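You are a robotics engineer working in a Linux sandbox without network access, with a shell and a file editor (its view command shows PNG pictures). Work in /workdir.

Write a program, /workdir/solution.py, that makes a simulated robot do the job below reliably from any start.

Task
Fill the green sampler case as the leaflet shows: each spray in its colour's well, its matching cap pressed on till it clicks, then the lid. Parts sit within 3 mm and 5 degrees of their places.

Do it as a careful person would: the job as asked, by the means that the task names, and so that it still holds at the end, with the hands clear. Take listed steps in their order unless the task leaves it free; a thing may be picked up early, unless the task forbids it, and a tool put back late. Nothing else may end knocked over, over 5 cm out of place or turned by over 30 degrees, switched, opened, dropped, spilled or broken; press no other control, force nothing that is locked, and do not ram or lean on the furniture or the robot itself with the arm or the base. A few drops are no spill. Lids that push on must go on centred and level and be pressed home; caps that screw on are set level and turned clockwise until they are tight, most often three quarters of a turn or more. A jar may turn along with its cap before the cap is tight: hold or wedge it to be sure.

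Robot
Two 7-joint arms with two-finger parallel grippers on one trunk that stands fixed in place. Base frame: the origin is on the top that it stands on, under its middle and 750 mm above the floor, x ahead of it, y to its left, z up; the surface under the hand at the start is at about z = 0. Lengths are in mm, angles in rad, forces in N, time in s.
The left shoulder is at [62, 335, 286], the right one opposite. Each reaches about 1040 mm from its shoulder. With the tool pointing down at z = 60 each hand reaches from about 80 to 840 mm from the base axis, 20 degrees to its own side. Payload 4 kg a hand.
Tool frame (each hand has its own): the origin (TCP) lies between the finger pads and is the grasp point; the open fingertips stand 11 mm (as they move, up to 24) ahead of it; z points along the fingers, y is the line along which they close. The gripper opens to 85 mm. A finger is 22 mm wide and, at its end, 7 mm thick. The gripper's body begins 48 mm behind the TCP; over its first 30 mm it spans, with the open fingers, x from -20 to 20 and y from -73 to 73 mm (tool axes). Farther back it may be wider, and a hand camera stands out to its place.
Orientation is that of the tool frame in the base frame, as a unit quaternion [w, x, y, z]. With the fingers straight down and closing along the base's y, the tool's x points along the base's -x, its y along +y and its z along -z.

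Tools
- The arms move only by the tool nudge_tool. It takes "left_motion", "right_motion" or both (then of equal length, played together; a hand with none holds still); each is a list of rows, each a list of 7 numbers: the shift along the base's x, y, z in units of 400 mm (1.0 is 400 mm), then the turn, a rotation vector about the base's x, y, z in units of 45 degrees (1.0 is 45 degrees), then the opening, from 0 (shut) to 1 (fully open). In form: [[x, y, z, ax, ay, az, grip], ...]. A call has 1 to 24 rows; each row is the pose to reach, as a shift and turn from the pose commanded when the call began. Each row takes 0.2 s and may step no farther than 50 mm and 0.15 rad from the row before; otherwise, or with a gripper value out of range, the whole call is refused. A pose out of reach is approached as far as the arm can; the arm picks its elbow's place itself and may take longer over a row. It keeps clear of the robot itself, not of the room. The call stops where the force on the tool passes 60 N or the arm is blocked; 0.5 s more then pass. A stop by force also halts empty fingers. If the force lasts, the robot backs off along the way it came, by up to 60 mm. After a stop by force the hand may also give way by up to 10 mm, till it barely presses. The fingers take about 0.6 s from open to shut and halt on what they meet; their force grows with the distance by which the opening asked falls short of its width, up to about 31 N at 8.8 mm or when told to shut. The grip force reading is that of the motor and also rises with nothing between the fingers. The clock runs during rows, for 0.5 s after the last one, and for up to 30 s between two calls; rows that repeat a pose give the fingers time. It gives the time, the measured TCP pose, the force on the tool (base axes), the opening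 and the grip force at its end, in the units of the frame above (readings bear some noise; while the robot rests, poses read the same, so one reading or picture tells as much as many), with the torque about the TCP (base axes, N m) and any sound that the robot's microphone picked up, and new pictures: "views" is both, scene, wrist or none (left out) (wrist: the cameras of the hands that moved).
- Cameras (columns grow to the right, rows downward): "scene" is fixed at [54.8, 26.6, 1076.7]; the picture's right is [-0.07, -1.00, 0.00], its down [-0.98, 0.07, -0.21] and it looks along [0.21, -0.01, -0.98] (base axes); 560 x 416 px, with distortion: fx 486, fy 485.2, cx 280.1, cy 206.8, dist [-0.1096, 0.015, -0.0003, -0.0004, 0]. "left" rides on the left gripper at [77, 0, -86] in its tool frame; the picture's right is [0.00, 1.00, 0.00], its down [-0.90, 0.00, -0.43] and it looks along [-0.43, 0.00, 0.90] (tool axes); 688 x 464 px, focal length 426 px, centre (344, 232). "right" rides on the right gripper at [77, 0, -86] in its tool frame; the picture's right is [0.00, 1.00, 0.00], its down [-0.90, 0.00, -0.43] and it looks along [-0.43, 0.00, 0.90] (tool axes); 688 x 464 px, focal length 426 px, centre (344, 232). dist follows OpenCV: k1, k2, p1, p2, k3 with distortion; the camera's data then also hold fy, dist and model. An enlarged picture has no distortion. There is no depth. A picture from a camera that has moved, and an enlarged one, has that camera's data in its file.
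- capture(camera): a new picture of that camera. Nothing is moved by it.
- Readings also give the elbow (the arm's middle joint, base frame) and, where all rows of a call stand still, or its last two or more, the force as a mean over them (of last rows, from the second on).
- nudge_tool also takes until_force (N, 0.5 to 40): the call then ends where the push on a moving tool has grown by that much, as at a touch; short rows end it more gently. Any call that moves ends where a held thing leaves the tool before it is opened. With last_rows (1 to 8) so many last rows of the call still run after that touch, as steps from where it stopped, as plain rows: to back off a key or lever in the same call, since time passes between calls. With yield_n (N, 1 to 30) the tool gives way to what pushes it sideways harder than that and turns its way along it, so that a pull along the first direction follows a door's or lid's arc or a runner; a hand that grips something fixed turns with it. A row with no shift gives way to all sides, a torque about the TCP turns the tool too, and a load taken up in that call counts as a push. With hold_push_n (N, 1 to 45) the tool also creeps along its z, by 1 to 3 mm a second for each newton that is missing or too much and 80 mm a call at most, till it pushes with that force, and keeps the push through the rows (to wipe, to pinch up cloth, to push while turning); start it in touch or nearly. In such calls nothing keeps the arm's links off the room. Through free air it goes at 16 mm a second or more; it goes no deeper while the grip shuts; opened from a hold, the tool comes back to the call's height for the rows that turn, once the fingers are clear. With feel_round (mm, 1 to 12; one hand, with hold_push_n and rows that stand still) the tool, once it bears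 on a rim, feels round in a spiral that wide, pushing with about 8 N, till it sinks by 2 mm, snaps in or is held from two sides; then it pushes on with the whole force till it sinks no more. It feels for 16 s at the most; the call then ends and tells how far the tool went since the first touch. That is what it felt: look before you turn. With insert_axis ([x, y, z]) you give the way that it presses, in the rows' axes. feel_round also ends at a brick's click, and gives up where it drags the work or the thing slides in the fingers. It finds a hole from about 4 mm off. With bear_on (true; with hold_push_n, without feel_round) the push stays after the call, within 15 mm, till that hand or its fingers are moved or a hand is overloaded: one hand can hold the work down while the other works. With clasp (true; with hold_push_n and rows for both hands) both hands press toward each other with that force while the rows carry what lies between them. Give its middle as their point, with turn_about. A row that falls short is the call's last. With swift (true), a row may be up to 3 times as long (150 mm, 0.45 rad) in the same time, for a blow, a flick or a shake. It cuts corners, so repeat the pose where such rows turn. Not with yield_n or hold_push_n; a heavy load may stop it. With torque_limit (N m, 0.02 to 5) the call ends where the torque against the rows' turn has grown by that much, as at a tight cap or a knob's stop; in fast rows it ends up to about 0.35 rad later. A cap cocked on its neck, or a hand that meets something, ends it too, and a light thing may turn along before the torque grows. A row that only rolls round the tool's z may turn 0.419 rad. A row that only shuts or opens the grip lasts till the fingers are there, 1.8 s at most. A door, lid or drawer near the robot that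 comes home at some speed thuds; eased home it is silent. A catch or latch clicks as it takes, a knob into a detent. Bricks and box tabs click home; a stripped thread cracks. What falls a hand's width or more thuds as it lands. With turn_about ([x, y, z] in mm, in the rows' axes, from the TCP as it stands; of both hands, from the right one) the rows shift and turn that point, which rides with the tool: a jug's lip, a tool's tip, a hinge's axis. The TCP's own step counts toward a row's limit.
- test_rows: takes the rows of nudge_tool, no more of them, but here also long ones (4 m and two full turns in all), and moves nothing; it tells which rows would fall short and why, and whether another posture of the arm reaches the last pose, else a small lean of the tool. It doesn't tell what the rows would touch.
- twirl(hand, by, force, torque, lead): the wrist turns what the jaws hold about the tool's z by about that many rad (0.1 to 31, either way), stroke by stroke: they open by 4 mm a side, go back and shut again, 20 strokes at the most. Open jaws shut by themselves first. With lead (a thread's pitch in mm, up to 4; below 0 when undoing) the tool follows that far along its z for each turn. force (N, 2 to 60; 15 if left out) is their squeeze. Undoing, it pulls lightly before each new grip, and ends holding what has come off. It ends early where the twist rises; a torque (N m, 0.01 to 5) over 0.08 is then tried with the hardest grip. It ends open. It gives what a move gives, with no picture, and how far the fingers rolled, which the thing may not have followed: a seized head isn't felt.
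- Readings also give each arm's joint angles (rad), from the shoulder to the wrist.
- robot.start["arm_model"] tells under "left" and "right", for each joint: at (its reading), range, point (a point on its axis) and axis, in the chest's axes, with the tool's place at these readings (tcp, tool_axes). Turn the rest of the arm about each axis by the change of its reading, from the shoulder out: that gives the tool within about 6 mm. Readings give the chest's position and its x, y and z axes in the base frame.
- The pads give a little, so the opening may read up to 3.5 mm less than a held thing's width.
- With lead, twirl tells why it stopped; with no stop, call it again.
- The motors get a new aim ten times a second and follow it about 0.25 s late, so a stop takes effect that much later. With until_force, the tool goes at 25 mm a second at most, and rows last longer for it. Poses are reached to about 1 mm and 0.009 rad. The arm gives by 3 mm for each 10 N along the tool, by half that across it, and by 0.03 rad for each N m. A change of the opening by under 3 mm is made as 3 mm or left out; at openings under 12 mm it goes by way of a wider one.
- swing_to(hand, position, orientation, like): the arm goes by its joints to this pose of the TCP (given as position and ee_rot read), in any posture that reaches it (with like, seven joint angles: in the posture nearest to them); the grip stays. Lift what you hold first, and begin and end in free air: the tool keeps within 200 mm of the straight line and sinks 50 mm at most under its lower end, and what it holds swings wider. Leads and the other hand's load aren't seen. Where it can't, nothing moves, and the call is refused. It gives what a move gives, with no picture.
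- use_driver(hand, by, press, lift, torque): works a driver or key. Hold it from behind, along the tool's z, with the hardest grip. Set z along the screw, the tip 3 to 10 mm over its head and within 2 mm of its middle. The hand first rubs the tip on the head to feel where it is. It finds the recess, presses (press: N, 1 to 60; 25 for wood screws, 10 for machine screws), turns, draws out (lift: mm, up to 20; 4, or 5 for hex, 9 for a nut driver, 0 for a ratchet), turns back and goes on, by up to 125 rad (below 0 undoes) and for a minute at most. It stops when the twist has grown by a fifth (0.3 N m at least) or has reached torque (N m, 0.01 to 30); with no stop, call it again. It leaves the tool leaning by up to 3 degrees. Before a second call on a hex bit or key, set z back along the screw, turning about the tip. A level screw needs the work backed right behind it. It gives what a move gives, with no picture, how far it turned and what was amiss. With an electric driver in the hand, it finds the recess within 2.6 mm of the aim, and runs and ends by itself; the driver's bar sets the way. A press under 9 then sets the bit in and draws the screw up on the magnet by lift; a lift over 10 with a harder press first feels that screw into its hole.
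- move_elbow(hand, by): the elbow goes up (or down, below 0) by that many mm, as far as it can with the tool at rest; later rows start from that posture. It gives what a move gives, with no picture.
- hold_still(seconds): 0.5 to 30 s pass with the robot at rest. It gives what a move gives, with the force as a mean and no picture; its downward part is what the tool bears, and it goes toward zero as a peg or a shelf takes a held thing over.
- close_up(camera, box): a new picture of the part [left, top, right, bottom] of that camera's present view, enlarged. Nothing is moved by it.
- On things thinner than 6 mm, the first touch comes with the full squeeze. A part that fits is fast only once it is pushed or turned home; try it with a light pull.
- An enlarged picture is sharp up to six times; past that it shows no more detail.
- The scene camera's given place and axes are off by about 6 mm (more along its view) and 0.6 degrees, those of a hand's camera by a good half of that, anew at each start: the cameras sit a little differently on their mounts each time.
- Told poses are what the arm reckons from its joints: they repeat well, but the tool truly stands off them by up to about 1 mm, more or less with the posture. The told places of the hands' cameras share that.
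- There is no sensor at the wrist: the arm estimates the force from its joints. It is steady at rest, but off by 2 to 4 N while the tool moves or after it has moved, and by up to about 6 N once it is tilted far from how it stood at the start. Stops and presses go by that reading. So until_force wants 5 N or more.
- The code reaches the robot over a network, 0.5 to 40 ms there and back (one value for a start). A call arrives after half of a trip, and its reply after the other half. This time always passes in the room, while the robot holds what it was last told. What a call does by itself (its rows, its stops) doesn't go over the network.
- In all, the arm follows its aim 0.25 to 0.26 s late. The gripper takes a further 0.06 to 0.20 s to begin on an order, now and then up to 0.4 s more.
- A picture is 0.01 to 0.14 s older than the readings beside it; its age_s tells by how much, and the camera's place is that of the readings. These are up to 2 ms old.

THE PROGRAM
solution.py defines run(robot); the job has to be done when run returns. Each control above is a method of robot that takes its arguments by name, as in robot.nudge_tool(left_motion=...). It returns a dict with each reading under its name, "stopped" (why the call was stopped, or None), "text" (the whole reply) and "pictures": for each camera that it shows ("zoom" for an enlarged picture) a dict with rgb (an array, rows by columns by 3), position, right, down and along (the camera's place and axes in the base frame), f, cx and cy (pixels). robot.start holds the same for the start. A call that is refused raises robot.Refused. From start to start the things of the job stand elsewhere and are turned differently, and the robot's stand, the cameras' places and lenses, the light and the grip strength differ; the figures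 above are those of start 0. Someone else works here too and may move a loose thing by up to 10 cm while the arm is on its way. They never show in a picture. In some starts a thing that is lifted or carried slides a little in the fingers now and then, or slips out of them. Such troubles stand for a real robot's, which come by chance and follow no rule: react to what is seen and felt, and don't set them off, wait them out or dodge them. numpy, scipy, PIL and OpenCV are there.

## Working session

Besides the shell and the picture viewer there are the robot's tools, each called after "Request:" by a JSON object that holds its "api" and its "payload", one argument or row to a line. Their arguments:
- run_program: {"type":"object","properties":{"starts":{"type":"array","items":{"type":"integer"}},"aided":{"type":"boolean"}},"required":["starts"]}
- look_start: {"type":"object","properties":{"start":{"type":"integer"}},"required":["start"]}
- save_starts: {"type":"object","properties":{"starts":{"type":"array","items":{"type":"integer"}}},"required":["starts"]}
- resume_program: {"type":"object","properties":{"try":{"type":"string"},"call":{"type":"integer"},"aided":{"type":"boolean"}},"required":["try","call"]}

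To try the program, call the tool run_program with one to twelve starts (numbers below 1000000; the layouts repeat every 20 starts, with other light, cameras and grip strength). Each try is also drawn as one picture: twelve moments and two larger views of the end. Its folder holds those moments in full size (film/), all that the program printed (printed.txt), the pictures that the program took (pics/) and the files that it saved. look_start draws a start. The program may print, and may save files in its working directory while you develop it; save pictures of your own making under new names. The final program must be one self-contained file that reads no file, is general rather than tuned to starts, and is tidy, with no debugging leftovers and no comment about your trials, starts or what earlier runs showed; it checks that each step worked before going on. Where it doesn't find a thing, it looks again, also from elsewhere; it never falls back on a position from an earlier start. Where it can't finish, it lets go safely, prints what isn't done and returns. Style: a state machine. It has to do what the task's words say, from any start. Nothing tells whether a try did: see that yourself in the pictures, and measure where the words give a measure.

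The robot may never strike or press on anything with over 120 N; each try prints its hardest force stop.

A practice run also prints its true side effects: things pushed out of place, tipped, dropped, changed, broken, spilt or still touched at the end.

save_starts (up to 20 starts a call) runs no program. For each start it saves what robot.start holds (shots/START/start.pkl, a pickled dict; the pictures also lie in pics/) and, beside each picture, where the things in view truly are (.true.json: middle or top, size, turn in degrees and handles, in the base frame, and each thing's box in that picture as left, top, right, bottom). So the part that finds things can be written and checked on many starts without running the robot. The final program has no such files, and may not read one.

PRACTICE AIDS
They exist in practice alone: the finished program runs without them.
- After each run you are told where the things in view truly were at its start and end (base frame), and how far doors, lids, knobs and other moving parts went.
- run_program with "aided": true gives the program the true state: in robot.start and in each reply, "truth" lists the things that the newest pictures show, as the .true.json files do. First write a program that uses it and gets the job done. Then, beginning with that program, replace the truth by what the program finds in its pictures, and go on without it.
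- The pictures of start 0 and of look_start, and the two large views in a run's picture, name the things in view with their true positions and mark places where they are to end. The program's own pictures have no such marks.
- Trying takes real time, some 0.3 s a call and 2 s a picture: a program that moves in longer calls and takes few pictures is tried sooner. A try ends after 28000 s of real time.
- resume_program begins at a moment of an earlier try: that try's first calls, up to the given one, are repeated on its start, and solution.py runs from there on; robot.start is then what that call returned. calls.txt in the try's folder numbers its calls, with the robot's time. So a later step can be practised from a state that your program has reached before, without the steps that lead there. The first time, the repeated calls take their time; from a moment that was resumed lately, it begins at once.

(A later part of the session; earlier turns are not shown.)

```bash
cd /workdir && cat src/e_arm.py
```

```text
# --------------------------------------------------------------------------- the arms


class Trouble(Exception):
    """A step did not go as planned; the job takes stock and tries again."""


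class Kinematics:
    """A shoulder-elbow-wrist model of one arm, for choosing postures and checking ways."""

    def __init__(self, model, chest, outward):
        points = np.array(model["point"] + [model["tcp"]], float)
        axes, tool = unit(np.array(model["axis"], float)), np.array(model["tool_axes"], float).T
        for i, at in enumerate(model["at"]):
            back = Rotation.from_rotvec(-at * axes[i]).as_matrix()
            points[i + 1:] = (points[i + 1:] - points[i]) @ back.T + points[i]
            axes[i + 1:], tool = axes[i + 1:] @ back.T, back @ tool
        self.shoulder = points[1] + chest
        self.lengths = np.diff(points[[1, 3, 5, 7], 2])
        self.signs, self.tool = np.sign(axes.sum(1)), tool
        self.limits = np.array(model["range"], float)
        self.swivels = np.radians(outward * np.arange(-40, 70.1, 2.0))
        self.liked = np.radians(outward * 15)

    def forward(self, joints):
        """The elbow, the wrist and the tool's pose."""
        frame, places = shift(*self.shoulder), []
        for i, value in enumerate(np.degrees(joints * self.signs)):
            frame = frame @ turn(Y if i % 2 else Z, value)
            if i in (2, 4, 6):
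                frame = frame @ shift(z=self.lengths[i // 2 - 1])
                places.append(frame[:3, 3])
        return places[0], places[1], frame @ pose(self.tool)

    @staticmethod
    def euler(m):
        first, last = np.arctan2(m[:, 1, 2], m[:, 0, 2]), np.arctan2(m[:, 2, 1], -m[:, 2, 0])
        bend = np.arccos(np.clip(m[:, 2, 2], -1, 1))
        return np.c_[first, bend, last], np.c_[first - np.copysign(np.pi, first), -bend, last - np.copysign(np.pi, last)]

    def solutions(self, target):
        """Joint angles for a pose over all elbow places, and how awkward each is."""
        upper, fore, hand = self.lengths
        reach = target[:3, 3] - hand * target[:3, 2] - self.shoulder
        span = norm(reach)
        bend = (span ** 2 - upper ** 2 - fore ** 2) / (2 * upper * fore)
        if abs(bend) >= 1:
            return np.full((1, 7), 9.0), np.array([np.inf])
        way = reach / span
        up = unit(Z - way * way[2])
        out = (span ** 2 + upper ** 2 - fore ** 2) / (2 * span)
        elbows = out * way + np.sqrt(upper ** 2 - out ** 2) * (
            np.outer(np.cos(self.swivels), up) + np.outer(np.sin(self.swivels), np.cross(up, way)))
        z_upper, z_fore = elbows / upper, (reach - elbows) / fore
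        hinge = unit(np.cross(z_upper, z_fore))
        upper_axes, fore_axes = (np.stack([np.cross(hinge, z), hinge, z], 2) for z in (z_upper, z_fore))
        wrist_axes = fore_axes.transpose(0, 2, 1) @ target[:3, :3] @ self.tool.T
        joints = np.vstack([np.c_[a, np.full(len(a), np.arccos(bend)), b]
                            for a in self.euler(upper_axes) for b in self.euler(wrist_axes)]) * self.signs
        return joints, self.awkward(joints) + np.tile(np.abs(self.swivels - self.liked), 4)

    def spare(self, joints):
        """How far each joint is from the end of the range that is used."""
        room = np.minimum(joints - self.limits[:, 0], self.limits[:, 1] - joints)
        return room - (0.25, 0.25, 0.25, 0.08, 0.25, 0.15, 0.25)

    def awkward(self, joints):
        spare = self.spare(joints)
        cost = 4 * np.maximum(0.25 - spare, 0).sum(-1) + 3 * np.maximum(0.4 - np.abs(joints[..., 5]), 0)
        return np.where(spare.min(-1) > 0, cost, np.inf)

    def posture(self, target, near=None):
        """The most comfortable joint angles for a pose, and their cost (inf if there are none)."""
        joints, cost = self.solutions(target)
        cost = cost + 0.5 * (joints[:, 1] < 0) + 0.5 * (joints[:, 5] < 0)
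        if near is not None:
            cost = cost + 0.15 * np.abs(joints - near).max(1)
        best = np.argmin(cost)
        return joints[best], cost[best]

    def trace(self, joints, frames):
        """The postures that the arm passes when it follows these poses, or None if it can't."""
        passed, least = [], np.minimum(self.spare(joints), 0) - 0.03
        for frame in frames:
            options, _ = self.solutions(frame)
            best = np.argmin(norm(options - joints, axis=1))
            if np.any(self.spare(options[best]) < least) or np.abs(options[best] - joints).max() > 0.5:
                return None
            joints = options[best]
            passed.append(joints)
        return passed

    def link_balls(self, joints):
        elbow, wrist, _ = self.forward(joints)
        points = np.vstack([np.linspace(self.shoulder, elbow, 8)[3:], np.linspace(elbow, wrist, 7)[1:]])
        return np.c_[points, np.full(len(points), 52.0)]


def between(start, end, stride=40.0, degrees=7.0):
    """Poses in even steps after the start, up to the end."""
    way, spin = end[:3, 3] - start[:3, 3], rotvec(end[:3, :3] @ start[:3, :3].T)
    count = max(1, int(np.ceil(max(norm(way) / stride, np.degrees(norm(spin)) / degrees))))
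    return [pose(Rotation.from_rotvec(spin * s).as_matrix() @ start[:3, :3], start[:3, 3] + way * s)
            for s in np.arange(1, count + 1) / count]


def through(waypoints, **pace):
    return [frame for a, b in zip(waypoints, waypoints[1:]) for frame in between(a, b, **pace)]


def raised(frame, z):
    return moved(frame, Z * max(0.0, z - frame[2, 3]))


def station(arm, x, y, z, yaw=0, pitch=0):
    """A pose to look down from, given for the left arm and mirrored for the right one."""
    return level((x, y * arm.side, z), 180 + yaw * arm.side) @ turn(Y, pitch) @ DOWN


class Link:
    """The robot, its latest readings and the number of clicks that it has heard."""

    def __init__(self, robot):
        self.robot, self.readings, self.clicks = robot, dict(robot.start), 0

    def call(self, control, **arguments):
        try:
            reply = getattr(self.robot, control)(**arguments)
        except self.robot.Refused as refusal:
            raise Trouble(f"{control} was refused: {refusal}") from None
        self.readings.update(reply)
        self.clicks += any(sound in str(reply.get("heard")) for sound in ("snap", "click"))
        return reply


class Arm:
    """One arm: its moves, its fingers and its camera."""

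    def __init__(self, link, name):
        self.link, self.name = link, name
        self.side = 1 if name == "left" else -1
        start = link.robot.start
        self.model = Kinematics(start["arm_model"][name], np.array(start["chest position"]), self.side)
        self.aim, self.opening = self.pose, OPEN
        self.mount = self.told_mount = NOMINAL_MOUNT
        self.held = self.grip = None  # the thing in the fingers, and its pose in the tool frame

    def reading(self, key):
        return np.array(self.link.readings[f"{self.name}_{key}"], float)

    @property
    def pose(self):
        return pose(Rotation.from_quat(np.roll(self.reading("ee_rot"), -1)).as_matrix(), self.reading("position"))

    @property
    def joints(self):
        return self.reading("joint angles")

    @property
    def gap(self):
        return float(self.reading("finger_gap"))

    @property
    def load(self):
        """The pose of the held thing."""
        return self.pose @ self.grip

    def solids(self):
        """The arm as it stands, for the other one to keep clear of."""
        elbow, wrist, _ = self.model.forward(self.joints)
        links = [(self.model.shoulder, elbow, 104), (elbow, wrist, 104), (wrist, self.pose[:3, 3], 190)]
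        return [Solid(along((a + b) / 2, b - a), (d, d, norm(b - a) + 80), True) for a, b, d in links]

    # ---- moves

    def follow(self, frames, settle=0, free=True, **options):
        """Plays poses as rows. After a free move the aim is drawn toward what the arm reads."""
        frames = list(frames) + [frames[-1]] * settle
        while frames:
            batch, frames = frames[:24], frames[24:]
            rows = [[*((f[:3, 3] - self.aim[:3, 3]) / 400), *(rotvec(f[:3, :3] @ self.aim[:3, :3].T) / (np.pi / 4)),
                     self.opening / OPEN] for f in batch]
            reply = self.link.call("nudge_tool", **{self.name + "_motion": np.array(rows).tolist()}, **options)
            self.aim = batch[-1]
            off = inv(self.aim) @ self.pose
            short = free and (norm(off[:3, 3]) > 4 or norm(rotvec(off[:3, :3])) > 0.04)
            if reply["stopped"] or short:
                self.aim = self.pose
                if free:
                    raise Trouble(f"the {self.name} arm stopped short ({reply['stopped'] or 'out of reach'})")
                return reply
        if free and settle:
            self.aim = self.aim @ twist(0.3 * untwist(off))
        return reply

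    def line(self, target, stride=40.0, settle=2, **options):
        return self.follow(between(self.aim, target, stride), settle, **options)

    def steer(self, target, point=(0, 0, 0)):
        """Brings a point of the tool frame as near to its place in a close pose as the arm can.

        The arm takes its aim in steps of 1 mm and 0.01 rad; a slight lean makes up for the rest.
        """
        for _ in range(3):
            self.aim = now = self.pose
            turns = 0.01 * (np.round(difference(now, target)[3:] / 0.01) + grid(range(-2, 3), range(-2, 3), (0,)))
            misses = apply(target, point) - now[:3, 3] - Rotation.from_rotvec(turns).apply(now[:3, :3] @ point)
            steps = np.c_[np.round(misses), turns]
            cost = norm((misses - steps[:, :3])[:, :2], axis=1) + 10 * norm(turns - difference(now, target)[3:], axis=1)
            best = steps[np.argmin(cost + 0.08 * steps.any(1))]
            if not best.any():
                break
            self.line(nudged(now, best), stride=10, settle=1)
        self.aim = self.pose

    def feel(self, target, force, stride=5.0):
        """Goes straight to a pose and says whether it met something on the way."""
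        return bool(self.line(target, stride, settle=1, free=False, until_force=force)["stopped"])

    def lower(self, depth, force, stride=2.0):
        return self.feel(moved(self.aim, -depth * Z), force, stride)

    def rise(self, height, stride=15.0):
        """Goes straight up, also out of a touch."""
        reply = self.line(moved(self.aim, height * Z), stride, free=False)
        self.aim = self.pose
        if reply["stopped"]:
            raise Trouble(f"the {self.name} arm could not rise ({reply['stopped']})")

    def lift_clear(self, solids):
        self.rise(self.hover(self.aim, solids)[2, 3] - self.aim[2, 3])

    def set_opening(self, opening, rows=1):
        self.opening = float(np.clip(opening, 0, OPEN))
        return self.follow([self.aim] * rows, free=False)

    def swing(self, target, joints):
        reply = self.link.call("swing_to", hand=self.name, position=target[:3, 3].tolist(), like=joints.tolist(),
                               orientation=np.roll(Rotation.from_matrix(target[:3, :3]).as_quat(), 1).tolist())
        self.aim = target
        if reply["stopped"] or norm(self.pose[:3, 3] - target[:3, 3]) > 4:
            self.aim = self.pose
            raise Trouble(f"the {self.name} arm's swing stopped short ({reply['stopped']})")

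    def balls(self):
        load = [self.held.solid(self.grip).balls()] if self.held else []
        return np.vstack([hand_balls(self.gap)] + load)

    def hover(self, target, solids):
        """The lowest pose straight above the target that is well clear of the solids."""
        frames = arranged(np.arange(0, 300, 4.0)[:, None] * Z, [target])
        tight = np.flatnonzero(clearance(self.balls(), frames, solids) < 15)
        return frames[min(tight[-1] + 1, len(frames) - 1) if len(tight) else 0]

    def keeps_clear(self, frames, postures, solids, margin):
        """Whether a way keeps the margin; near its ends, as much as the ends do."""
        gaps = clearance(self.balls(), frames, solids)
        places = np.array(frames)[:, :3, 3]
        needed = np.full(len(frames), float(margin))
        for end in (0, -1):
            needed = np.minimum(needed, gaps[end] - 1 + 0.2 * norm(places - places[end], axis=1))
        links = np.array([self.model.link_balls(joints) for joints in postures[::2]])
        rooms = np.array([(solid.distance(links[..., :3]) - links[..., 3]).min(1) for solid in solids])
        return np.all(gaps >= needed) and np.all(rooms > np.minimum(rooms[:, :1] - 8, 5))

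    def straight_way(self, waypoints, solids, joints):
        """The posture at the end of a way by rows, or None if it is not free."""
        postures = self.model.trace(joints, through(waypoints, stride=25, degrees=6))
        fine = [waypoints[0]] + through(waypoints, stride=12, degrees=4)
        return postures[-1] if postures and self.keeps_clear(fine, postures, solids, 14) else None

    def travel(self, target, solids):
        """Takes the tool to a pose: by rows over the lowest free way, else by its joints."""
        start, model = self.aim, self.model
        options, costs = model.solutions(target)
        if not np.isfinite(costs.min()):
            raise Trouble(f"a pose is out of the {self.name} arm's reach")
        for height in (0, 130, 180, 240, 320):
            for way in self.routes(start, raised(start, height), raised(target, height), target):
                end = self.straight_way(way, solids, self.joints)
                if end is not None and costs[np.argmin(norm(options - end, axis=1))] < costs.min() + 0.6:
                    return self.follow(through(way), settle=3)
        exits = self.lifts(start, self.joints, solids)
        entries = self.lifts(target, model.posture(target, self.joints)[0], solids)
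        hubs = [model.posture(station(self, 380, 250, z, yaw))[0] for z in (330, 480) for yaw in (0, 100, -100)]
        for via in [[]] + [[hub] for hub in hubs]:
            for (a, at_a), (b, at_b) in sorted(itertools.product(exits, entries), key=lambda ends: ends[0][0][2, 3] + ends[1][0][2, 3]):
                legs = [self.swings(p, q, solids) for p, q in zip([at_a] + via, via + [at_b])]
                if all(legs):
                    self.line(a, settle=0)
                    for joints in sum(legs, [])[:-1]:
                        self.swing(model.forward(joints)[2], joints)
                    self.swing(b, at_b)
                    return self.line(target, settle=3)
        raise Trouble(f"the {self.name} arm finds no free way")

    @staticmethod
    def routes(start, a, b, target):
        """The way over a and b that turns the short way round, then the one that rolls the long way."""
        yield [start, a, b, target]
        spin = rotvec(b[:3, :3] @ a[:3, :3].T)
        if abs(spin[2]) > 1.5:
            middle = pose(Rotation.from_rotvec(spin / 2).as_matrix() @ a[:3, :3], (a[:3, 3] + b[:3, 3]) / 2)
            yield [start, a, middle @ turn(Z, 180), b, target]

    def lifts(self, frame, joints, solids):
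        """Poses in free air that rows reach from this one, with their postures."""
        middle = unit((380, 250 * self.side, 330) - frame[:3, 3])
        poses = [moved(frame, by) for by in (0 * Z, 40 * Z, 100 * Z, 180 * Z, 100 * middle, 200 * middle)]
        reached = [(end, self.straight_way([frame, end], solids, joints)) for end in poses
                   if clearance(self.balls(), end, solids)[0] > 40]
        return [(end, posture) for end, posture in reached if posture is not None]

    def swings(self, start, end, solids):
        """The postures at which to stop on a way by the joints; none if that way is not free."""
        postures = np.linspace(start, end, 3 + int(np.abs(end - start).max() / 0.06))
        frames = np.array([self.model.forward(joints)[2] for joints in postures])
        if clearance(self.balls(), frames, solids).min() < 35 or not self.keeps_clear(frames, postures, solids, 0):
            return []
        places = frames[:, :3, 3]
        chord = np.linspace(places[0], places[-1], len(places))
        if norm(places - chord, axis=1).max() < 120 and places[:, 2].min() > chord[:, 2].min() - 30:
            return [end]
        halves = [self.swings(start, (start + end) / 2, solids), self.swings((start + end) / 2, end, solids)]
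        return halves[0] + halves[1] if all(halves) else []

    # ---- the camera

    def calibrate(self, shots):
        """Learns the camera's place from (picture, tool pose) pairs taken with open fingers."""
        told = np.array([inv(tool) @ told_camera(picture) for picture, tool in shots])
        self.told_mount = pose(Rotation.from_matrix(told[:, :3, :3]).mean().as_matrix(), told[:, :3, 3].mean(0))
        mount = camera_mount([View(picture, self.told_mount, self.told_mount) for picture, _ in shots])
        if mount is None:
            raise Trouble(f"the {self.name} camera could not be calibrated")
        self.mount = mount

    def snap(self):
        return self.link.call("capture", camera=self.name)["pictures"][self.name]

    def view(self, picture):
        view = View(picture, self.told_mount, self.mount)
        in_tool = view.from_tool()
        for hull in hand_hulls(self.gap):
            view.hidden |= in_tool.outline(hull)
        view.hidden = cv2.dilate(view.hidden, np.ones((3, 3), np.uint8), iterations=int(1 + view.f / 426))
        return view

    def look(self, at=None, span=None):
        """A picture; with a point and a span (mm), an enlarged one of that much around the point."""
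        box = None
        if at is not None:
            camera = self.pose @ self.mount
            local = apply(inv(camera), at)
            whole = self.link.robot.start["pictures"][self.name]
            size = np.array(whole["rgb"].shape[1::-1], float)
            half = size / 2 * max(whole["f"] * span / max(local[2], 1) / size[1], 1 / 6)
            if local[2] > 30 and half[1] < size[1] / 2:
                middle = np.clip(whole["f"] * local[:2] / local[2] + size / 2, half, size - half)
                box = np.r_[middle - half, middle + half].tolist()
        return self.view(self.link.call("close_up", camera=self.name, box=box)["pictures"]["zoom"] if box else self.snap())
```

```bash
cd /workdir && cat src/f_scene.py src/g_steps.py src/h_plan.py
```

```text
# --------------------------------------------------------------------------- the scene

LOOSE = Solid(shift(400, 0, 41), (800, 1400, 82))  # where a loose thing may stand unseen


class Scene:
    """All things and where they were last seen."""

    def __init__(self):
        self.board, self.leaflet, self.lid, self.case, self.insert = Board(), Leaflet(), Lid(), Case(), Insert()
        self.sprays, self.caps = [Spray(mark) for mark in range(5)], [Cap(mark) for mark in range(5)]
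        self.parts = [self.lid, self.case, self.insert] + self.sprays + self.caps
        self.packed = [self.case]  # the case and what it holds, which move as one

    def group(self, thing):
        return self.packed if thing in self.packed else [thing]

    def anchor(self, thing):
        """The part by which a thing's group is found."""
        return self.group(thing)[:2][-1]

    def known(self, *but):
        return [thing for thing in [self.leaflet] + self.parts if thing.seen and thing not in but]

    def obstacles(self, *but):
        return FIXTURES + self.board.solids()[1:] + [solid for thing in self.known(*but) for solid in thing.solids()]

    def lose(self, thing):
        for member in self.group(thing):
            member.seen = False

    def move(self, thing, frame):
        """Notes a new pose; the anchor takes its group along."""
        members = self.group(thing) if thing is self.anchor(thing) else [thing]
        change = (level(frame[:3, 3], heading(frame)) if len(members) > 1 else frame) @ inv(thing.frame)
        for member in members:
            member.frame, member.seen = change @ member.frame, True

    def see(self, thing, views, guesses=None, slack=None):
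        """Measures a thing near where it was, or near the guesses; says whether it is there."""
        solids = [solid for other in self.known(thing) for solid in other.solids()]
        views = [view.among(solid for solid in solids if solid.distance(thing.place) > 0) for view in views]
        frame, merit = max((thing.refine(guess, views, slack) for guess in guesses or [thing.frame]), key=lambda found: found[1])
        if merit > thing.enough:
            self.move(thing, frame)
        return merit > thing.enough

    def seek(self, thing, views):
        """Looks for a thing anywhere in the views; says whether it was found."""
        alike = [other.solid() for other in self.known(thing) if not other.round or other.mark == thing.mark]
        frame, _ = thing.find([view.steep().without(alike) for view in views], self.board)
        if frame is not None:
            self.move(thing, frame)
            thing.oriented = type(thing).oriented
        return frame is not None

    def rests(self, thing, near):
        """Poses at free and even places where a thing may be set down, the handiest first."""
        frames = arranged(grid(range(200, 441, 40), range(-400, 401, 40), (0,)), thing.attitudes())
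        outline = Solid(np.eye(4), thing.size + 24).corners()
        floors = self.board.floor(outline @ frames[:, :3, :3].transpose(0, 2, 1) + frames[:, None, :3, 3])
        frames[:, 2, 3] += floors[:, 0]
        room = clearance(thing.solid(np.eye(4)).balls(), frames, self.obstacles(thing))
        cost = np.where((np.ptp(floors, axis=1) == 0) & (room > 25), norm(frames[:, :3, 3] - near, axis=1) - 5 * room, np.inf)
        return frames[np.argsort(cost)[:min(240, np.isfinite(cost).sum())]]


# --------------------------------------------------------------------------- the steps

RELEASE = 6.0  # how much wider than a thing the fingers open to let it go
SEATED = (3, 3, 3, 3, 3, 3)  # how far a thing may be off when it is looked for on its base


def from_above(z, gap):
    """The tool's pose in a standing thing's frame, with the fingertips at that height."""
    return shift(0, 0, z + fingertip(gap)) @ DOWN


def slanted(thing, lean, camera_up, end):
    """The tool's pose in the frame of a round thing, leaning from its z toward its x.

    The pads reach along z as far as the given end, and stop short of the far side.
    """
    frame = turn(Y, lean) @ DOWN @ turn(Z, 180 if camera_up else 0)
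    corners = apply(frame, grid((-11, 11), (0,), (fingertip(thing.size[0]),)))
    reach = corners[:, 2].min() if lean < 90 else corners[:, 2].max()
    return shift(1.3 - thing.size[0] / 2 - corners[:, 0].min(), 0, end - reach) @ frame


class Step:
    """Takes one thing to its place on a base.

    A hold is the tool's pose in the thing's frame; each comes with a cost.
    """

    spare = 20.0            # how much wider than the thing the fingers open to take it
    closed = 0.0            # the opening that is asked while it is held
    viewpoints = ((0, 0, 0),)  # from where the base is looked at: along the tool's x and y, and up
    entry = 0.0             # how far above its goal the thing first meets the base
    base_slack, clicked = None, False

    def __init__(self, scene, thing, base):
        self.scene, self.thing, self.base, self.done = scene, thing, base, False

    def handling_holds(self):
        """Holds that serve to set the thing down elsewhere."""
        return self.holds()

    def is_held(self, arm):
        return max(self.closed + 1.5, 10) < arm.gap < self.thing.size[1] + 3

    def lead(self, arm, goal, pivot, stages, force):
        """Leads the thing through stages (shift from the goal, pitch and roll about a pivot).

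        Says whether it got through them all without meeting anything.
        """
        way = [goal @ shift(x, y, z) @ shift(*pivot) @ turn(Y, pitch) @ turn(X, roll) @ inv(shift(*pivot)) @ inv(arm.grip)
               for x, y, z, pitch, roll in stages]
        return not arm.follow(through([arm.aim] + way, stride=1.5, degrees=1.5), 1, free=False, until_force=force)["stopped"]

    def aim(self, arm, goal):
        """Brings the thing's lower end exactly over its place."""
        target = moved(goal, (self.entry + 3.5) * Z) @ inv(arm.grip)
        arm.steer(target, apply(arm.grip, -self.thing.size[2] / 2 * Z))

    def guesses(self):
        """Where the thing may be after it was let go over its base."""
        return [self.thing.frame]

    def is_home(self, view):
        goal = self.goals()[0]
        return (self.scene.see(self.thing, [view], self.guesses(), SEATED) and angle(self.thing.frame[:3, 2], Z) < 4.5
                and abs(self.thing.place[2] - goal[2, 3]) < 2.5 and norm((self.thing.place - goal[:3, 3])[:2]) < 12)


class InsertStep(Step):
    """The foam is squeezed narrow; one end dips into the case and pushes it into line."""

    spare, closed, viewpoints, entry = 28.0, 24.0, ((15, 80, 0),), 29.0

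    def holds(self):
        return [(spin @ from_above(9.5, 43), 0.0) for spin in spins(180)]

    def goals(self):
        return [self.base.frame @ shift(z=10) @ spin for spin in spins(180)]

    def seat(self, arm, goal):
        stages = ((-3, 0, 33, 3.5, 0), (-3, 0, 23.5, 3.5, 0), (1.5, 0, 23.5, 3.5, 0), (3, 0, 23.5, 0, 0), (3, 0, 20, 0, 0))
        return self.lead(arm, goal, (85.4, 0, -23), stages, 8) and arm.lower(28, 9, 2.5)

    def is_home(self, view):
        if not super().is_home(view):
            return False
        around = level(np.r_[self.thing.place[:2], self.base.place[2]], heading(self.thing.frame))
        frame, share, _ = fit(self.base.edges, around, [view], self.base.slack, (2, 1, 1))
        if share > 0.5:
            self.base.frame = frame
        return share > 0.5


class SprayStep(Step):
    entry = 26.0

    def holds(self):
        return [(from_above(-4, 16), 0.0)] + [(slanted(self.thing, lean, camera_up, -4), lean / 30)
                                              for lean in (15, 30, 45) for camera_up in (True, False)]

    def handling_holds(self):
        return [(slanted(self.thing, 90, camera_up, 11), 0.0) for camera_up in (True, False)] + self.holds()

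    def goals(self):
        return [self.base.seat(self.thing.mark) @ spin for spin in spins()]

    def seat(self, arm, goal):
        self.aim(arm, goal)
        arm.lower(12, 7, 1.5)
        return arm.load[2, 3] - goal[2, 3] < self.entry - 5.5 and arm.lower(self.entry, 7, 2.5)


class CapStep(Step):
    """The cap goes over the head tilted, slides down one side of it onto the collar, and is pressed till it clicks."""

    entry, viewpoints, base_slack = 18.0, ((0, 55, 25), (0, -55, 25)), SEATED

    def holds(self):
        return ([(slanted(self.thing, lean, True, -14.5), cost) for lean, cost in ((42, 0.0), (35, 0.1), (52, 0.3))]
                + [(slanted(self.thing, lean, True, -9.5), 1.0) for lean in (25, 35)])

    def handling_holds(self):
        return ([(slanted(self.thing, 90, camera_up, 11), 0.0) for camera_up in (True, False)]
                + [(slanted(self.thing, lean, True, 9.5), 1.0) for lean in (122, 130)])

    def goals(self):
        return [level(self.base.crown()[:3, 3], heading(self.scene.insert.frame)) @ spin for spin in spins(10)]

    def seat(self, arm, goal):
        pivot, clicks = (0, 0, -11), arm.link.clicks
        self.aim(arm, goal @ shift(*pivot) @ turn(Y, -10) @ inv(shift(*pivot)))
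        self.lead(arm, goal, pivot, ((0, 0, 15, -10, 0), (-2.5, 0, 12, -10, 0), (-2.5, 0, 6, -10, 0), (0, 0, 5, 0, 0), (0, 0, 1.5, 0, 0)), 7)
        if arm.load[2, 3] - goal[2, 3] < 4.2:
            for force in (20, 28, 36):
                if arm.link.clicks == clicks:
                    arm.lower(0.7 * force + 4, force, 1.5)
                    arm.follow([arm.pose], free=False)
        self.clicked = arm.link.clicks > clicks
        return self.clicked

    def guesses(self):
        return [moved(self.base.crown(), height * Z) for height in (0, 4, 9)]

    def is_home(self, view):
        return super().is_home(view) and self.clicked


class LidStep(Step):
    """The lid is held lightly, so that it keeps its width; one corner dips first and draws the case into line."""

    spare, closed, viewpoints, entry = 28.0, 46.0, ((25, 100, 0), (25, -100, 0)), 17.0

    def holds(self):
        return [(spin @ from_above(11, 50), 0.0) for spin in spins(180)]

    def goals(self):
        return [self.base.frame @ shift(z=41) @ spin for spin in spins(180)]

    def seat(self, arm, goal):
        stages = ((2.5, 2.5, 20, 3, -10), (2.5, 2.5, 11.5, 3, -10), (-1, 2.5, 11.5, 3, -10), (-2.5, 2.5, 11.5, 0, -10),
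                  (-2.5, -1.5, 11.5, 0, -10), (-3, -4, 11.5, 0, 0), (-3.5, -4.5, 9, 0, 0), (-3, -4, 5, 0, 0))
        return self.lead(arm, goal, (86, 22, -35), stages, 8) and arm.lower(12, 8, 1.5)


# --------------------------------------------------------------------------- choosing arms and poses

Plan = collections.namedtuple("Plan", "cost arm aspect hold rest")  # rest: where the thing is set down first, if at all


class Planner:
    """Chooses among the arms, holds and poses. With doubt, other choices than the best get their turn."""

    def __init__(self, scene, arms):
        self.scene, self.arms = scene, arms
        self.doubt, self.dice = 0.0, np.random.default_rng(0)

    def rate(self, arm, frames, gap, obstacles, closed=None):
        """How awkward and tight each pose is, with the way down to it (inf if it can't be taken)."""
        frames, balls = np.reshape(frames, (-1, 4, 4)), hand_balls(closed or gap)
        balls[:, 3] += 8 * (balls[:, 3] > 5)
        costs = np.where(clearance(balls, frames, [TABLE, self.scene.board.solid()]) > 0, 0.0, np.inf)
        costs += np.maximum(-arm.side * frames[:, 1, 3], 0) / 400 + self.doubt * self.dice.random(len(frames))
        for i in np.flatnonzero(np.isfinite(costs)):
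            joints, cost = arm.model.posture(frames[i])
            free = np.isfinite(cost) and arm.model.trace(joints, between(frames[i], moved(frames[i], 110 * Z)))
            costs[i] += cost if free and clearance(arm.model.link_balls(joints), np.eye(4), obstacles + [TABLE])[0] > 15 else np.inf
        left = np.isfinite(costs)
        balls = np.vstack([hand_balls(gap), hand_balls(closed or gap)])
        room = np.min([clearance(balls, shift(z=z) @ frames[left], obstacles) for z in (0, 8, 20, 40, 70)], 0)
        costs[left] += np.where(room > 1.5, 3 / np.maximum(room, 1), np.inf)
        return costs

    def taking(self, step, arm, frames, hold):
        width = step.thing.size[1]
        return self.rate(arm, np.array(frames) @ hold, width + step.spare, self.scene.obstacles(step.thing), width)

    def goal(self, step, arm, hold):
        """The best of a step's goals for this hold, and its cost."""
        goals, width = step.goals(), step.thing.size[1]
        costs = self.rate(arm, np.array(goals) @ hold, width + RELEASE / 3, self.scene.obstacles(step.thing, step.base), width)
        return goals[np.argmin(costs)], costs.min()

    def takes(self, step, options):
        """For options (arm, hold, cost), the plans that can take the thing where it lies."""
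        aspects, plans = step.thing.aspects(), []
        for arm, hold, cost in options:
            costs = self.taking(step, arm, aspects, hold)
            plans.append(Plan(cost + costs.min(), arm, aspects[np.argmin(costs)], hold, None))
        return sorted((plan for plan in plans if np.isfinite(plan.cost)), key=lambda plan: plan.cost)

    def plan(self, step, working):
        """How to take a step's thing: straight to its place, or else to a rest from which it can go there."""
        def options(holds):
            return [(arm, hold, cost + 0.3 * (arm is not working)) for arm in self.arms for hold, cost in holds]

        placing = [(arm, hold, cost + self.goal(step, arm, hold)[1]) for arm, hold, cost in options(step.holds())]
        placing = [option for option in placing if np.isfinite(option[2])]
        direct = self.takes(step, placing)
        if direct:
            return direct[0]
        rests = self.scene.rests(step.thing, step.base.place)
        if placing and len(rests):
            onward = np.min([cost + self.taking(step, arm, rests, hold) for arm, hold, cost in placing], 0)
            rests, onward = rests[np.isfinite(onward)], onward[np.isfinite(onward)]
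            for plan in self.takes(step, options(step.handling_holds())) if len(rests) else []:
                costs = onward + self.taking(step, plan.arm, rests, plan.hold)
                if np.isfinite(costs.min()):
                    return plan._replace(rest=rests[np.argmin(costs)])
        raise Trouble(f"no hand can take the {step.thing.name} to its place")

    def rest(self, step, arm):
        """A free place where the arm can set down what it holds, as it holds it."""
        rests = self.scene.rests(step.thing, arm.load[:3, 3])
        costs = self.taking(step, arm, rests, inv(arm.grip)) if len(rests) else np.array([np.inf])
        if not np.isfinite(costs.min()):
            raise Trouble(f"there is no place to set the {step.thing.name} down")
        return rests[np.argmin(costs)]

    def lookout(self, arms, point, directions, distance, hidden=lambda eye: False):
        """An arm and a pose whose camera looks at a point from one of the directions; the first arm is preferred."""
        aims = [along(point + distance * way, -way) @ spin for way in directions for spin in spins(30)]
        aims = np.array([aim for aim in aims if not hidden(aim[:3, 3])] or aims)
        options = []
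        for arm in arms:
            frames = aims @ inv(arm.mount)
            costs = self.rate(arm, frames, OPEN, self.scene.obstacles() + [LOOSE]) + 0.3 * (arm is not arms[0])
            costs += [angle(frame[:3, 2], -Z) / 40 + norm(difference(arm.pose, frame)[3:]) / 4 for frame in frames]
            options.append((costs.min(), arm, frames[np.argmin(costs)]))
        cost, arm, frame = min(options, key=lambda option: option[0])
        return (arm, frame) if np.isfinite(cost) else None
```

```bash
cd /workdir && cat src/i_job.py x_debug.py dbg.py fake.py t_plan.py t_why.py ed.py
```

```text
# --------------------------------------------------------------------------- the job

State = enum.Enum("State", "SURVEY CHOOSE SEARCH INSPECT PICK SET_DOWN PLACE VERIFY RECOVER FINISH GIVE_UP END")


class Job:
    """The state machine: each state is the method of its name and returns the next state."""

    STATIONS = ((350, 210, 390, 0, 25), (380, 210, 310), (330, 210, 310, 55, -8))
    PARKING = (330, 470, 330)
    PATIENCE = 14  # troubles within one step before the job is given up
    ASIDE = ((0, 0), (0, 0), (0.8, 0), (-0.8, 0), (0, 0.8), (0, -0.8))  # where one try after the other aims

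    def __init__(self, robot):
        self.link, self.scene = Link(robot), Scene()
        self.arms = [Arm(self.link, "left"), Arm(self.link, "right")]
        self.planner, scene = Planner(self.scene, self.arms), self.scene
        self.steps = ([InsertStep(scene, scene.insert, scene.case)]
                      + [SprayStep(scene, spray, scene.insert) for spray in scene.sprays]
                      + [CapStep(scene, cap, spray) for cap, spray in zip(scene.caps, scene.sprays)]
                      + [LidStep(scene, scene.lid, scene.insert)])
        self.step, self.arm, self.rest = self.steps[0], self.arms[0], None
        self.troubles = self.misses = 0

    def run(self, state=State.SURVEY):
        while state is not State.END:
            try:
                state = getattr(self, state.name.lower())()
            except Trouble as trouble:
                print(f"Trouble: {trouble}.")
                self.troubles += 1
                self.planner.doubt = 0.4 * (self.troubles - 1)
                state = State.RECOVER if self.troubles <= self.PATIENCE else State.GIVE_UP

    # ---- what the states share

    def other(self, arm):
        return self.arms[arm is self.arms[0]]

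    def world(self, arm):
        """All that an arm keeps clear of on its way."""
        solids = self.scene.obstacles() if self.scene.leaflet.seen else FIXTURES + [Solid(shift(620, 0, 135), (340, 700, 270))]
        return solids + [TABLE, LOOSE] + self.other(arm).solids()

    def go(self, arm, target):
        arm.travel(target, self.world(arm))

    def go_above(self, target):
        self.go(self.arm, self.arm.hover(target, self.world(self.arm)))

    def park(self, arm):
        if norm(arm.pose[:3, 3] - station(arm, *self.PARKING)[:3, 3]) > 10:
            self.go(arm, station(arm, *self.PARKING))

    def engage(self, arm):
        """Makes this the working arm, with the other one out of its way."""
        self.park(self.other(arm))
        self.arm = arm

    def sight(self, thing):
        view = self.arm.look(thing.place, thing.size.max() + 25)
        return view.among([self.arm.held.solid(self.arm.load)]) if self.arm.held else view

    def confirm(self, thing, views, slack=None):
        if not self.scene.see(thing, views, slack=slack):
            self.scene.lose(thing)
            raise Trouble(f"the {thing.name} is not where it was")

    def take_camera(self, *wanted):
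        """Takes a camera to a lookout, if one is in reach; an arm that holds something does the looking itself."""
        choice = self.planner.lookout([self.arm] + [self.other(self.arm)] * (not self.arm.held), *wanted)
        if choice:
            self.engage(choice[0])
            self.go(*choice)
        return bool(choice)

    def check_grip(self):
        """Measures the held thing in the fingers."""
        arm, thing = self.arm, self.arm.held
        if not self.step.is_held(arm):
            raise Trouble(f"the {thing.name} is not in the fingers")
        grip = thing.in_hand(arm.grip, arm.look(arm.load[:3, 3], thing.size.max() + 20).from_tool(), arm.gap)
        if grip is None:
            self.misses += 2
            raise Trouble(f"the {thing.name} sits badly in the fingers")
        arm.grip = grip

    def let_go(self):
        arm, thing = self.arm, self.arm.held
        thing.frame, thing.seen, arm.held = arm.load, True, None
        arm.set_opening(thing.size[1] + RELEASE)
        arm.lift_clear(self.world(arm))

    # ---- the states

    def survey(self):
        """Calibrates both cameras and finds the board, the leaflet and all parts that are in sight."""
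        scene, order = self.scene, sorted(self.arms, key=lambda arm: arm.side * arm.pose[1, 3])
        shots = {arm: [(arm.snap(), arm.pose)] for arm in order}
        for arm in order:
            arm.opening = OPEN
            arm.line(raised(arm.aim, 350), settle=0)
        for place, arm in itertools.product(self.STATIONS, order):
            self.go(arm, moved(station(arm, *place), self.planner.dice.uniform(-8, 8, 3) * min(self.troubles, 4)))
            shots[arm].append((arm.snap(), arm.pose))
        for arm in order:
            arm.calibrate(shots[arm])
        views = {arm: [arm.view(picture) for picture, _ in shots[arm][1:]] for arm in order}
        overviews, everything = [views[arm][0] for arm in order], sum(views.values(), [])
        for fixed in (scene.board, scene.leaflet):
            frame, _ = fixed.find(overviews, None)
            if frame is None:
                raise Trouble(f"the {fixed.name} is not to be seen")
            scene.move(fixed, frame)
        for arm in order:
            arm.mount = sharpen_mount(views[arm], scene.board)
        scene.board.frame, _ = scene.board.refine(scene.board.frame, everything)
        for thing in scene.parts:
            scene.seek(thing, everything)
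        return State.CHOOSE

    def choose(self):
        """Decides what the first step that is not done needs next."""
        step = next((step for step in self.steps if not step.done), None)
        if step is None:
            return State.FINISH
        if step is not self.step:
            self.step, self.troubles, self.planner.doubt = step, 0, 0.0
        if not step.base.seen or not (step.thing.seen or self.arm.held):
            return State.SEARCH
        if self.arm.held:
            return State.PLACE if self.rest is None and self.misses < 4 else State.SET_DOWN
        return State.PICK if step.thing.oriented else State.INSPECT

    def search(self):
        """Looks for the missing base or thing: from here, over its last place, then all over the table."""
        thing = self.step.thing if self.step.base.seen else self.scene.anchor(self.step.base)
        last = thing.place * (1, 1, 0)
        far = sorted(grid((170, 420), (-480, -240, 0, 240, 480), (0,)), key=lambda point: norm(point - last))
        views = []
        for point in [None, last, last + 120 * Y, last - 120 * Y] + far:
            slants = [Z] + [unit(Z + 0.35 * way) for way in circle(4)]
            if point is None or self.take_camera(point, slants, 330.0):
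                view = self.arm.look()
                views.append(view.without([self.arm.held.solid(self.arm.load)]) if self.arm.held else view)
                if self.scene.seek(thing, views[-3:]):
                    return State.CHOOSE
        self.troubles += self.PATIENCE // 3
        raise Trouble(f"the {thing.name} is not to be found")

    def inspect(self):
        """Looks at one end of a cap to learn which is the open one."""
        cap = self.step.thing
        ways = [unit(Z + s * cap.frame[:3, 2]) for s in (1, -1)] if cap.lies() else [unit(Z + 0.3 * way) for way in circle(4)]
        solids = [solid for other in self.scene.known(cap) for solid in other.solids()]
        if not self.take_camera(cap.place, ways, 210.0, lambda eye: any(solid.blocks(cap.solid().corners(), eye).any() for solid in solids)):
            raise Trouble(f"the {cap.name} can't be looked at")
        view = self.sight(cap)
        self.confirm(cap, [view])
        cap.orient(view)
        return State.CHOOSE

    def pick(self):
        step, thing = self.step, self.step.thing
        _, arm, thing.frame, hold, self.rest = self.planner.plan(step, self.arm)
        self.engage(arm)
        arm.opening, self.misses = thing.size[1] + step.spare, 0
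        self.go_above(thing.frame @ hold)
        self.confirm(thing, [self.sight(thing)])
        arm.line(raised(thing.frame @ hold, arm.aim[2, 3]))
        if arm.feel(moved(thing.frame @ hold, 2 * Z), 8):
            self.scene.lose(thing)
            raise Trouble(f"the hand met something on its way to the {thing.name}")
        self.scene.see(thing, [self.sight(thing)])
        arm.steer(thing.frame @ hold)
        arm.set_opening(step.closed)
        grip = inv(arm.pose) @ thing.frame
        arm.held, arm.grip, thing.seen = thing, pose(inv(hold)[:3, :3], grip[:3, 3] * (1, 0, 1)), False
        arm.lift_clear(self.world(arm))
        self.check_grip()
        return State.CHOOSE

    def set_down(self):
        """Lays the held thing on a free place, to take it anew."""
        arm, planned = self.arm, self.rest is not None
        rest, self.rest, self.misses = self.rest if planned else self.planner.rest(self.step, arm), None, 4
        self.go_above(rest @ inv(arm.grip))
        if planned:
            self.check_grip()
        arm.feel(moved(rest, 8 * Z) @ inv(arm.grip), 8) or arm.feel(rest @ inv(arm.grip), 6, 1.5)
        self.let_go()
        self.step.thing.frame = rest
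        self.step.thing.oriented = planned or type(self.step.thing).oriented
        self.confirm(self.step.thing, [self.sight(self.step.thing)])
        return State.CHOOSE

    def place(self):
        """Measures the base and the grip, and seats the held thing."""
        step, arm = self.step, self.arm
        goal, cost = self.planner.goal(step, arm, inv(arm.grip))
        if not np.isfinite(cost):
            return State.SET_DOWN
        hover, views = arm.hover(goal @ inv(arm.grip), self.world(arm)), []
        for x, y, up in step.viewpoints:
            self.go_above(moved(hover @ shift(x, y), up * Z))
            views.append(self.sight(step.base))
        self.confirm(step.base, views, step.base_slack)
        goal = min(step.goals(), key=lambda option: angle(option[:3, 0], goal[:3, 0]))
        goal = level(goal[:3, 3], heading(goal)) @ shift(*self.ASIDE[self.troubles % len(self.ASIDE)])
        self.go_above(goal @ inv(arm.grip))
        self.misses += 1
        if arm.feel(moved(goal, (step.entry + 10) * Z) @ inv(arm.grip), 8):
            raise Trouble(f"the {step.thing.name} met something on its way down")
        self.check_grip()
        if not step.seat(arm, goal):
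            raise Trouble(f"the {step.thing.name} did not go home")
        if not step.clicked:
            self.check_grip()
            if arm.load[2, 3] - goal[2, 3] > 3.5:
                raise Trouble(f"the {step.thing.name} stuck on its way home")
        self.let_go()
        return State.VERIFY

    def verify(self):
        """Looks whether the thing that was let go over its base is home."""
        step, thing = self.step, self.step.thing
        thing.seen = False
        step.done = step.is_home(self.sight(thing))
        if not step.done:
            raise Trouble(f"the {thing.name} is not in its place")
        self.scene.packed.append(thing)
        return State.CHOOSE

    def recover(self):
        """Takes stock after a trouble and gets the hand into free air."""
        arm, step = self.arm, self.step
        for each in self.arms:
            each.aim = each.pose
        if not self.scene.leaflet.seen:
            return State.SURVEY
        dropped = arm.held and not step.is_held(arm)
        if dropped:
            step.thing.frame, arm.held = arm.load, None
        if not arm.held:
            arm.set_opening(max(arm.opening, step.thing.size[1] + RELEASE))
        arm.lift_clear(self.world(arm))
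        if arm.held and self.misses < 4:
            self.check_grip()
        if dropped and norm((step.thing.place - step.goals()[0][:3, 3])[:2]) < 12:
            step.thing.frame = moved(step.thing.frame, (step.goals()[0][2, 3] - step.thing.place[2]) * Z)
            return State.VERIFY
        return State.CHOOSE

    def finish(self):
        self.park(self.arm)
        print("The sampler case is filled and closed.")
        return State.END

    def give_up(self):
        """Sets down what is held, gets the hand clear and says what is left to do."""
        arm = self.arm
        arm.aim = arm.pose
        if arm.held:
            with contextlib.suppress(Trouble):
                self.set_down()
        with contextlib.suppress(Trouble):
            if arm.held:
                arm.lower(arm.load[2, 3], 8, 5)
                self.let_go()
            arm.lift_clear(self.world(arm))
            self.park(arm)
        print("Not in place: " + (", ".join(step.thing.name for step in self.steps if not step.done) or "nothing") + ".")
        return State.END


def run(robot):
    Job(robot).run()

import pickle,time as _time
np.set_printoptions(precision=1,suppress=True,linewidth=170)
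K=np.array((1,1,1,57.3,57.3,57.3)); KEPT=[]; JOB=[]; T0=_time.time()
def note(*a):
    t=JOB[0].link.readings['time'] if JOB else 0
    open('log.txt','a').write(f'{t:.0f} '+' '.join(f'{x:.2f}' if isinstance(x,float) else str(x) for x in a)+'\n')
def print(*a): note('PRINT',*a)
def keep(tag,view,shape,frame):
    im=view.rgb[...,::-1].astype(np.uint8).copy()
    raw=cv2.imencode('.jpg',im,[1,96])[1]
    e=shape(apply(inv(frame),view.eye))
    im[view.hidden>0]=(im[view.hidden>0]*0.7+np.array([40,0,40])).astype(np.uint8)
    P=apply(frame,e[:,:3])
    for (u,v),ok in zip(view.project(P),view.reaches(P)):
        if abs(u)<1e4 and abs(v)<1e4: cv2.circle(im,(int(round(u*16)),int(round(v*16))),10,(0,0,255) if ok else (255,128,0),-1,cv2.LINE_AA,4)
    n=f'k{len(KEPT):03d}_{tag}'; KEPT.append(n)
    cv2.imwrite(n+'.jpg',im)
    d={k:x for k,x in vars(view).items() if k not in('tints','rgb','blockers','hidden')}
    pickle.dump(dict(d,png=cv2.imencode('.png',view.hidden)[1],jpg=raw,frame=frame,blocks=[(s.frame,2*s.half,s.round) for s in view.blockers]),open(n+'.pkl','wb'))
    return n[:4]
TRUTH={}; NCALL=[0]
def true_of(thing):
    w=thing.name.split()
    for n,p in TRUTH.items():
        if all(x in n for x in w) and (('cap' in n)==('cap' in w)): return p
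def terr(thing,frame):
    p=true_of(thing); return '' if p is None else f'err {frame[:3,3]-p}'
def wrap(cls,name):
    old=getattr(cls,name)
    def deco(f): setattr(cls,name,lambda *a,**k: f(old,*a,**k))
    return deco
@wrap(Link,'call')
def _(old,self,control,**k):
    r=old(self,control,**k); NCALL[0]+=1
    if r.get('truth'):
        TRUTH.clear()
        for t in r['truth']:
            if 'centre' in t: TRUTH[t['name']]=np.array(t['centre'],float)
    if r.get('heard'): note('heard',r['heard'])
    if r.get('stopped') and 'as much as was asked' not in r['stopped']: note('STOP',r['stopped'][:110])
    return r
MERIT=[]
@wrap(Thing,'refine')
def _(old,self,*a,**k):
    r=old(self,*a,**k); MERIT.append(r); return r
@wrap(Scene,'see')
def _(old,self,thing,views,*a,**k):
    MERIT.clear(); f0=thing.frame; ok=old(self,thing,views,*a,**k); f,m=max(MERIT,key=lambda r:r[1])
    note('  see' if ok else '  UNSEEN',thing.name,m,difference(f0,f)*K,terr(thing,f),*[keep('see',v,thing.edges,f) for v in views]); return ok
@wrap(Scene,'seek')
def _(old,self,thing,views):
    MERIT.clear(); ok=old(self,thing,views); m=max([r[1] for r in MERIT]+[0.])
    if len(views)<6: note('  seek',thing.name,ok,m,thing.place,terr(thing,thing.frame),keep('seek',views[-1],thing.edges,thing.frame))
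    elif not ok: note('  NOT FOUND',thing.name,m)
    return ok
@wrap(Thing,'in_hand')
def _(old,self,grip,view,gap):
    g=old(self,grip,view,gap); sh=lambda e:self.held_edges(e,gap); G=grip if g is None else g
    _,s,n=fit(sh,G,[view],(.01,)*6,(0.4,))
    note('  grip' if g is not None else '  NOGRIP',s,n,difference(grip,G)*K,gap,terr(self,JOB[0].arm.pose@G),keep('grip',view,sh,G)); return g
@wrap(Cap,'orient')
def _(old,self,view):
    old(self,view); facing=self.frame if self.frame[:3,2]@(view.eye-self.place)<0 else self.frame@turn(X,180)
    note('  bore',fit(self.bore_edges,facing,[view],(.2,.2,.2,.1,.1,.1),(.6,.4))[1],self.frame[:3,2])
@wrap(Planner,'plan')
def _(old,self,step,w):
    t=_time.time(); p=old(self,step,w)
    note('  plan',p.arm.name,f'lean {angle(-p.hold[:3,2],Z):.0f}',p.cost,'' if p.rest is None else f'rest {p.rest[:3,3]} {p.rest[:3,2]}',f'cpu {_time.time()-t:.0f}'); return p
def _seat(old,self,arm,goal):
    ok=old(self,arm,goal); off=inv(goal)@arm.load
    note('  seat',ok,untwist(off)*K,arm.reading('force')); return ok
for c in (InsertStep,SprayStep,CapStep,LidStep): wrap(c,'seat')(_seat)
@wrap(Arm,'feel')
def _(old,self,target,force,*a):
    hit=old(self,target,force,*a)
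    if hit and self.held: note('  felt',force,'h',self.load[2,3]-JOB[0].step.goals()[0][2,3])
    return hit
@wrap(Arm,'travel')
def _(old,self,target,solids):
    try: return old(self,target,solids)
    except Trouble as e:
        if 'no free way' in str(e): pickle.dump(dict(name=self.name,aim=self.aim,readings={k:v for k,v in self.link.readings.items() if k!='pictures'},target=target,solids=[(s.frame,2*s.half,s.round) for s in solids],held=self.held and self.held.name,grip=self.grip),open(f'travel{int(self.link.readings["time"])}.pkl','wb'))
        raise
def snapshot(job):
    things=[job.scene.board,job.scene.leaflet]+job.scene.parts
    return dict(things={t.name:(t.frame,t.seen,t.oriented) for t in things},packed=[t.name for t in job.scene.packed],done=[(s.done,s.clicked) for s in job.steps],
      arms=[dict(mount=a.mount,told_mount=a.told_mount,opening=a.opening,grip=a.grip,held=a.held and a.held.name) for a in job.arms],arm=job.arms.index(job.arm),step=job.steps.index(job.step),rest=job.rest,misses=job.misses,
      readings={k:v for k,v in job.link.readings.items() if k not in('pictures','truth')})
SNAPS={}
def _state(name):
    def f(old,self):
        if not JOB: JOB.append(self); pickle.dump(self.link.robot.start,open('start.pkl','wb'))
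        if name!='choose': note(name.upper(),self.step.thing.name,f'#{NCALL[0]}')
        else: SNAPS[NCALL[0]]=snapshot(self); pickle.dump(SNAPS,open('snaps.pkl','wb'))
        if name in('finish','give_up'): note('real time',_time.time()-T0)
        return old(self)
    return f
for s in State:
    if s is not State.END: wrap(Job,s.name.lower())(_state(s.name.lower()))
def restore(robot,folder,call):
    d=pickle.load(open(f'/workdir/runs/{folder}/snaps.pkl','rb'))[call]; now=dict(robot.start)
    robot.start={**pickle.load(open(f'/workdir/runs/{folder}/start.pkl','rb')),**d['readings'],**{k:v for k,v in now.items() if k!='pictures'}}
    job=Job(robot); T={t.name:t for t in [job.scene.board,job.scene.leaflet]+job.scene.parts}; NCALL[0]=call
    for n,f in d['things'].items(): T[n].frame,T[n].seen,T[n].oriented=f
    job.scene.packed=[T[n] for n in d['packed']]
    for s,x in zip(job.steps,d['done']): s.done,s.clicked=x
    for a,x in zip(job.arms,d['arms']): vars(a).update(x); a.held=T.get(x['held'])
    job.arm=job.arms[d['arm']]; job.step=job.steps[d['step']]; job.rest=d['rest']; job.misses=d['misses']
    return job
import pickle,cv2,numpy as np
def load(f): return pickle.load(open(f,'rb'))
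def draw(view,items,k=1,gamma=1.0):
    "items: (shape, frame, bgr)"
    from core import apply,inv
    im=(255*(view.rgb[...,::-1]/255)**gamma).astype(np.uint8)
    im[view.hidden>0]=(im[view.hidden>0]*0.6+np.array([60,0,60])).astype(np.uint8)
    im=cv2.resize(im,None,fx=k,fy=k,interpolation=cv2.INTER_CUBIC)
    for shape,T,col in items:
        e=shape(apply(inv(T),view.eye)); 
        for u,v in (view.project(apply(T,e[:,:3]))+.5)*k-.5:
            if abs(u)<1e4 and abs(v)<1e4: cv2.circle(im,(int(round(u*16)),int(round(v*16))),12,col,-1,cv2.LINE_AA,4)
    return im
def tile(ims,cols,out):
    h=max(i.shape[0] for i in ims); w=max(i.shape[1] for i in ims)
    ims=[cv2.copyMakeBorder(i,0,h-i.shape[0],0,w-i.shape[1],0) for i in ims]
    while len(ims)%cols: ims.append(ims[0]*0)
    cv2.imwrite(out,np.vstack([np.hstack(ims[i:i+cols]) for i in range(0,len(ims),cols)]))
def view(f):
    from core import View,tints
    d=load(f); v=View.__new__(View); v.__dict__.update(d); v.blockers=d.get("blockers",[]); v.rgb=v.rgb.astype(np.float32); v.tints=tints(cv2.GaussianBlur(v.rgb,(0,0),0.8)); return v
def kview(f):
    from core import View,tints,Solid
    d=load(f); v=View.__new__(View); v.__dict__.update(d); v.rgb=cv2.imdecode(d['jpg'],1)[...,::-1].astype(np.float32); v.tints=tints(cv2.GaussianBlur(v.rgb,(0,0),0.8))
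    v.blockers=[Solid(*b) for b in d['blocks']]; return v
from data import *
import core,pickle
class Fake:
    class Refused(Exception): pass
    def __init__(s,n): s.start=pickle.load(open(f'shots/{n}/start.pkl','rb'))
def job_for(n):
    job=Job(Fake(n)); f=pickle.load(open(f'my/found{n}.pkl','rb'))
    for t in [job.scene.board,job.scene.leaflet]+job.scene.parts: t.frame=f[t.name]; t.seen=True
    return job
from fake import *
import sys,time
for n in [int(a) for a in sys.argv[1:]] or STARTS:
    job=job_for(n); sc=job.scene; line=f'{n}:'; t0=time.time()
    for step in job.steps:
        job.step=step; th=step.thing; out=[]
        for flip in ((0,180) if isinstance(th,Cap) else (0,)):
            th.frame=th.frame@turn(X,flip)
            try: p=job.planner.plan(step,job.arm); out.append(f'{p.arm.name[0]}{angle(-p.hold[:3,2],Z):.0f}'+('R' if p.rest is not None else '')+(f'@{(heading(job.planner.goal(step,p.arm,p.hold)[0])-heading(sc.insert.frame))%360:.0f}' if p.rest is None and isinstance(th,Cap) else ''))
            except Trouble: out.append('----')
        line+=' '+'/'.join(out); th.frame=step.goals()[0]
    print(line,round(time.time()-t0),flush=True)
from fake import *
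import sys,time,cProfile,pstats
np.set_printoptions(precision=1,suppress=True,linewidth=200)
def why(n,k,flip=0):
    job=job_for(n); sc=job.scene; P=job.planner
    for s in job.steps[:k]: s.thing.frame=s.goals()[0]
    step=job.steps[k]; th=step.thing; th.frame=th.frame@turn(X,flip)
    print(n,th.name,th.place,th.frame[:3,2],'case',sc.case.place,round(heading(sc.insert.frame)))
    placing=[(a,h,c+P.goal(step,a,h)[1]) for a in job.arms for h,c in step.holds()]
    print(' placing',np.array([p[2] for p in placing]))
    print(' handling',np.array([P.taking(step,a,th.aspects(),h).min() for a in job.arms for h,c in step.handling_holds()]))
    rests=sc.rests(th,step.base.place); print(' rests',len(rests),len(np.unique(rests[:,:2,3],axis=0)))
    print(' onward',[int(np.isfinite(P.taking(step,a,rests,h)).sum()) for a,h,c in placing if np.isfinite(c)])
cProfile.run('''
for a in ((2,7),(2,8),(2,10),(6,6,180),(6,10),(1,9),(3,6),(3,7),(5,7),(11,8),(4,8,180)): why(*a)
''','my/prof'); pstats.Stats('my/prof').sort_stats('cumtime').print_stats(14)
def sub(path, old, new, count=1):
    path='/workdir/src/'+path if '/' not in path else path
    s=open(path).read(); assert old in s,(path,old); open(path,'w').write(s.replace(old,new,count))
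```

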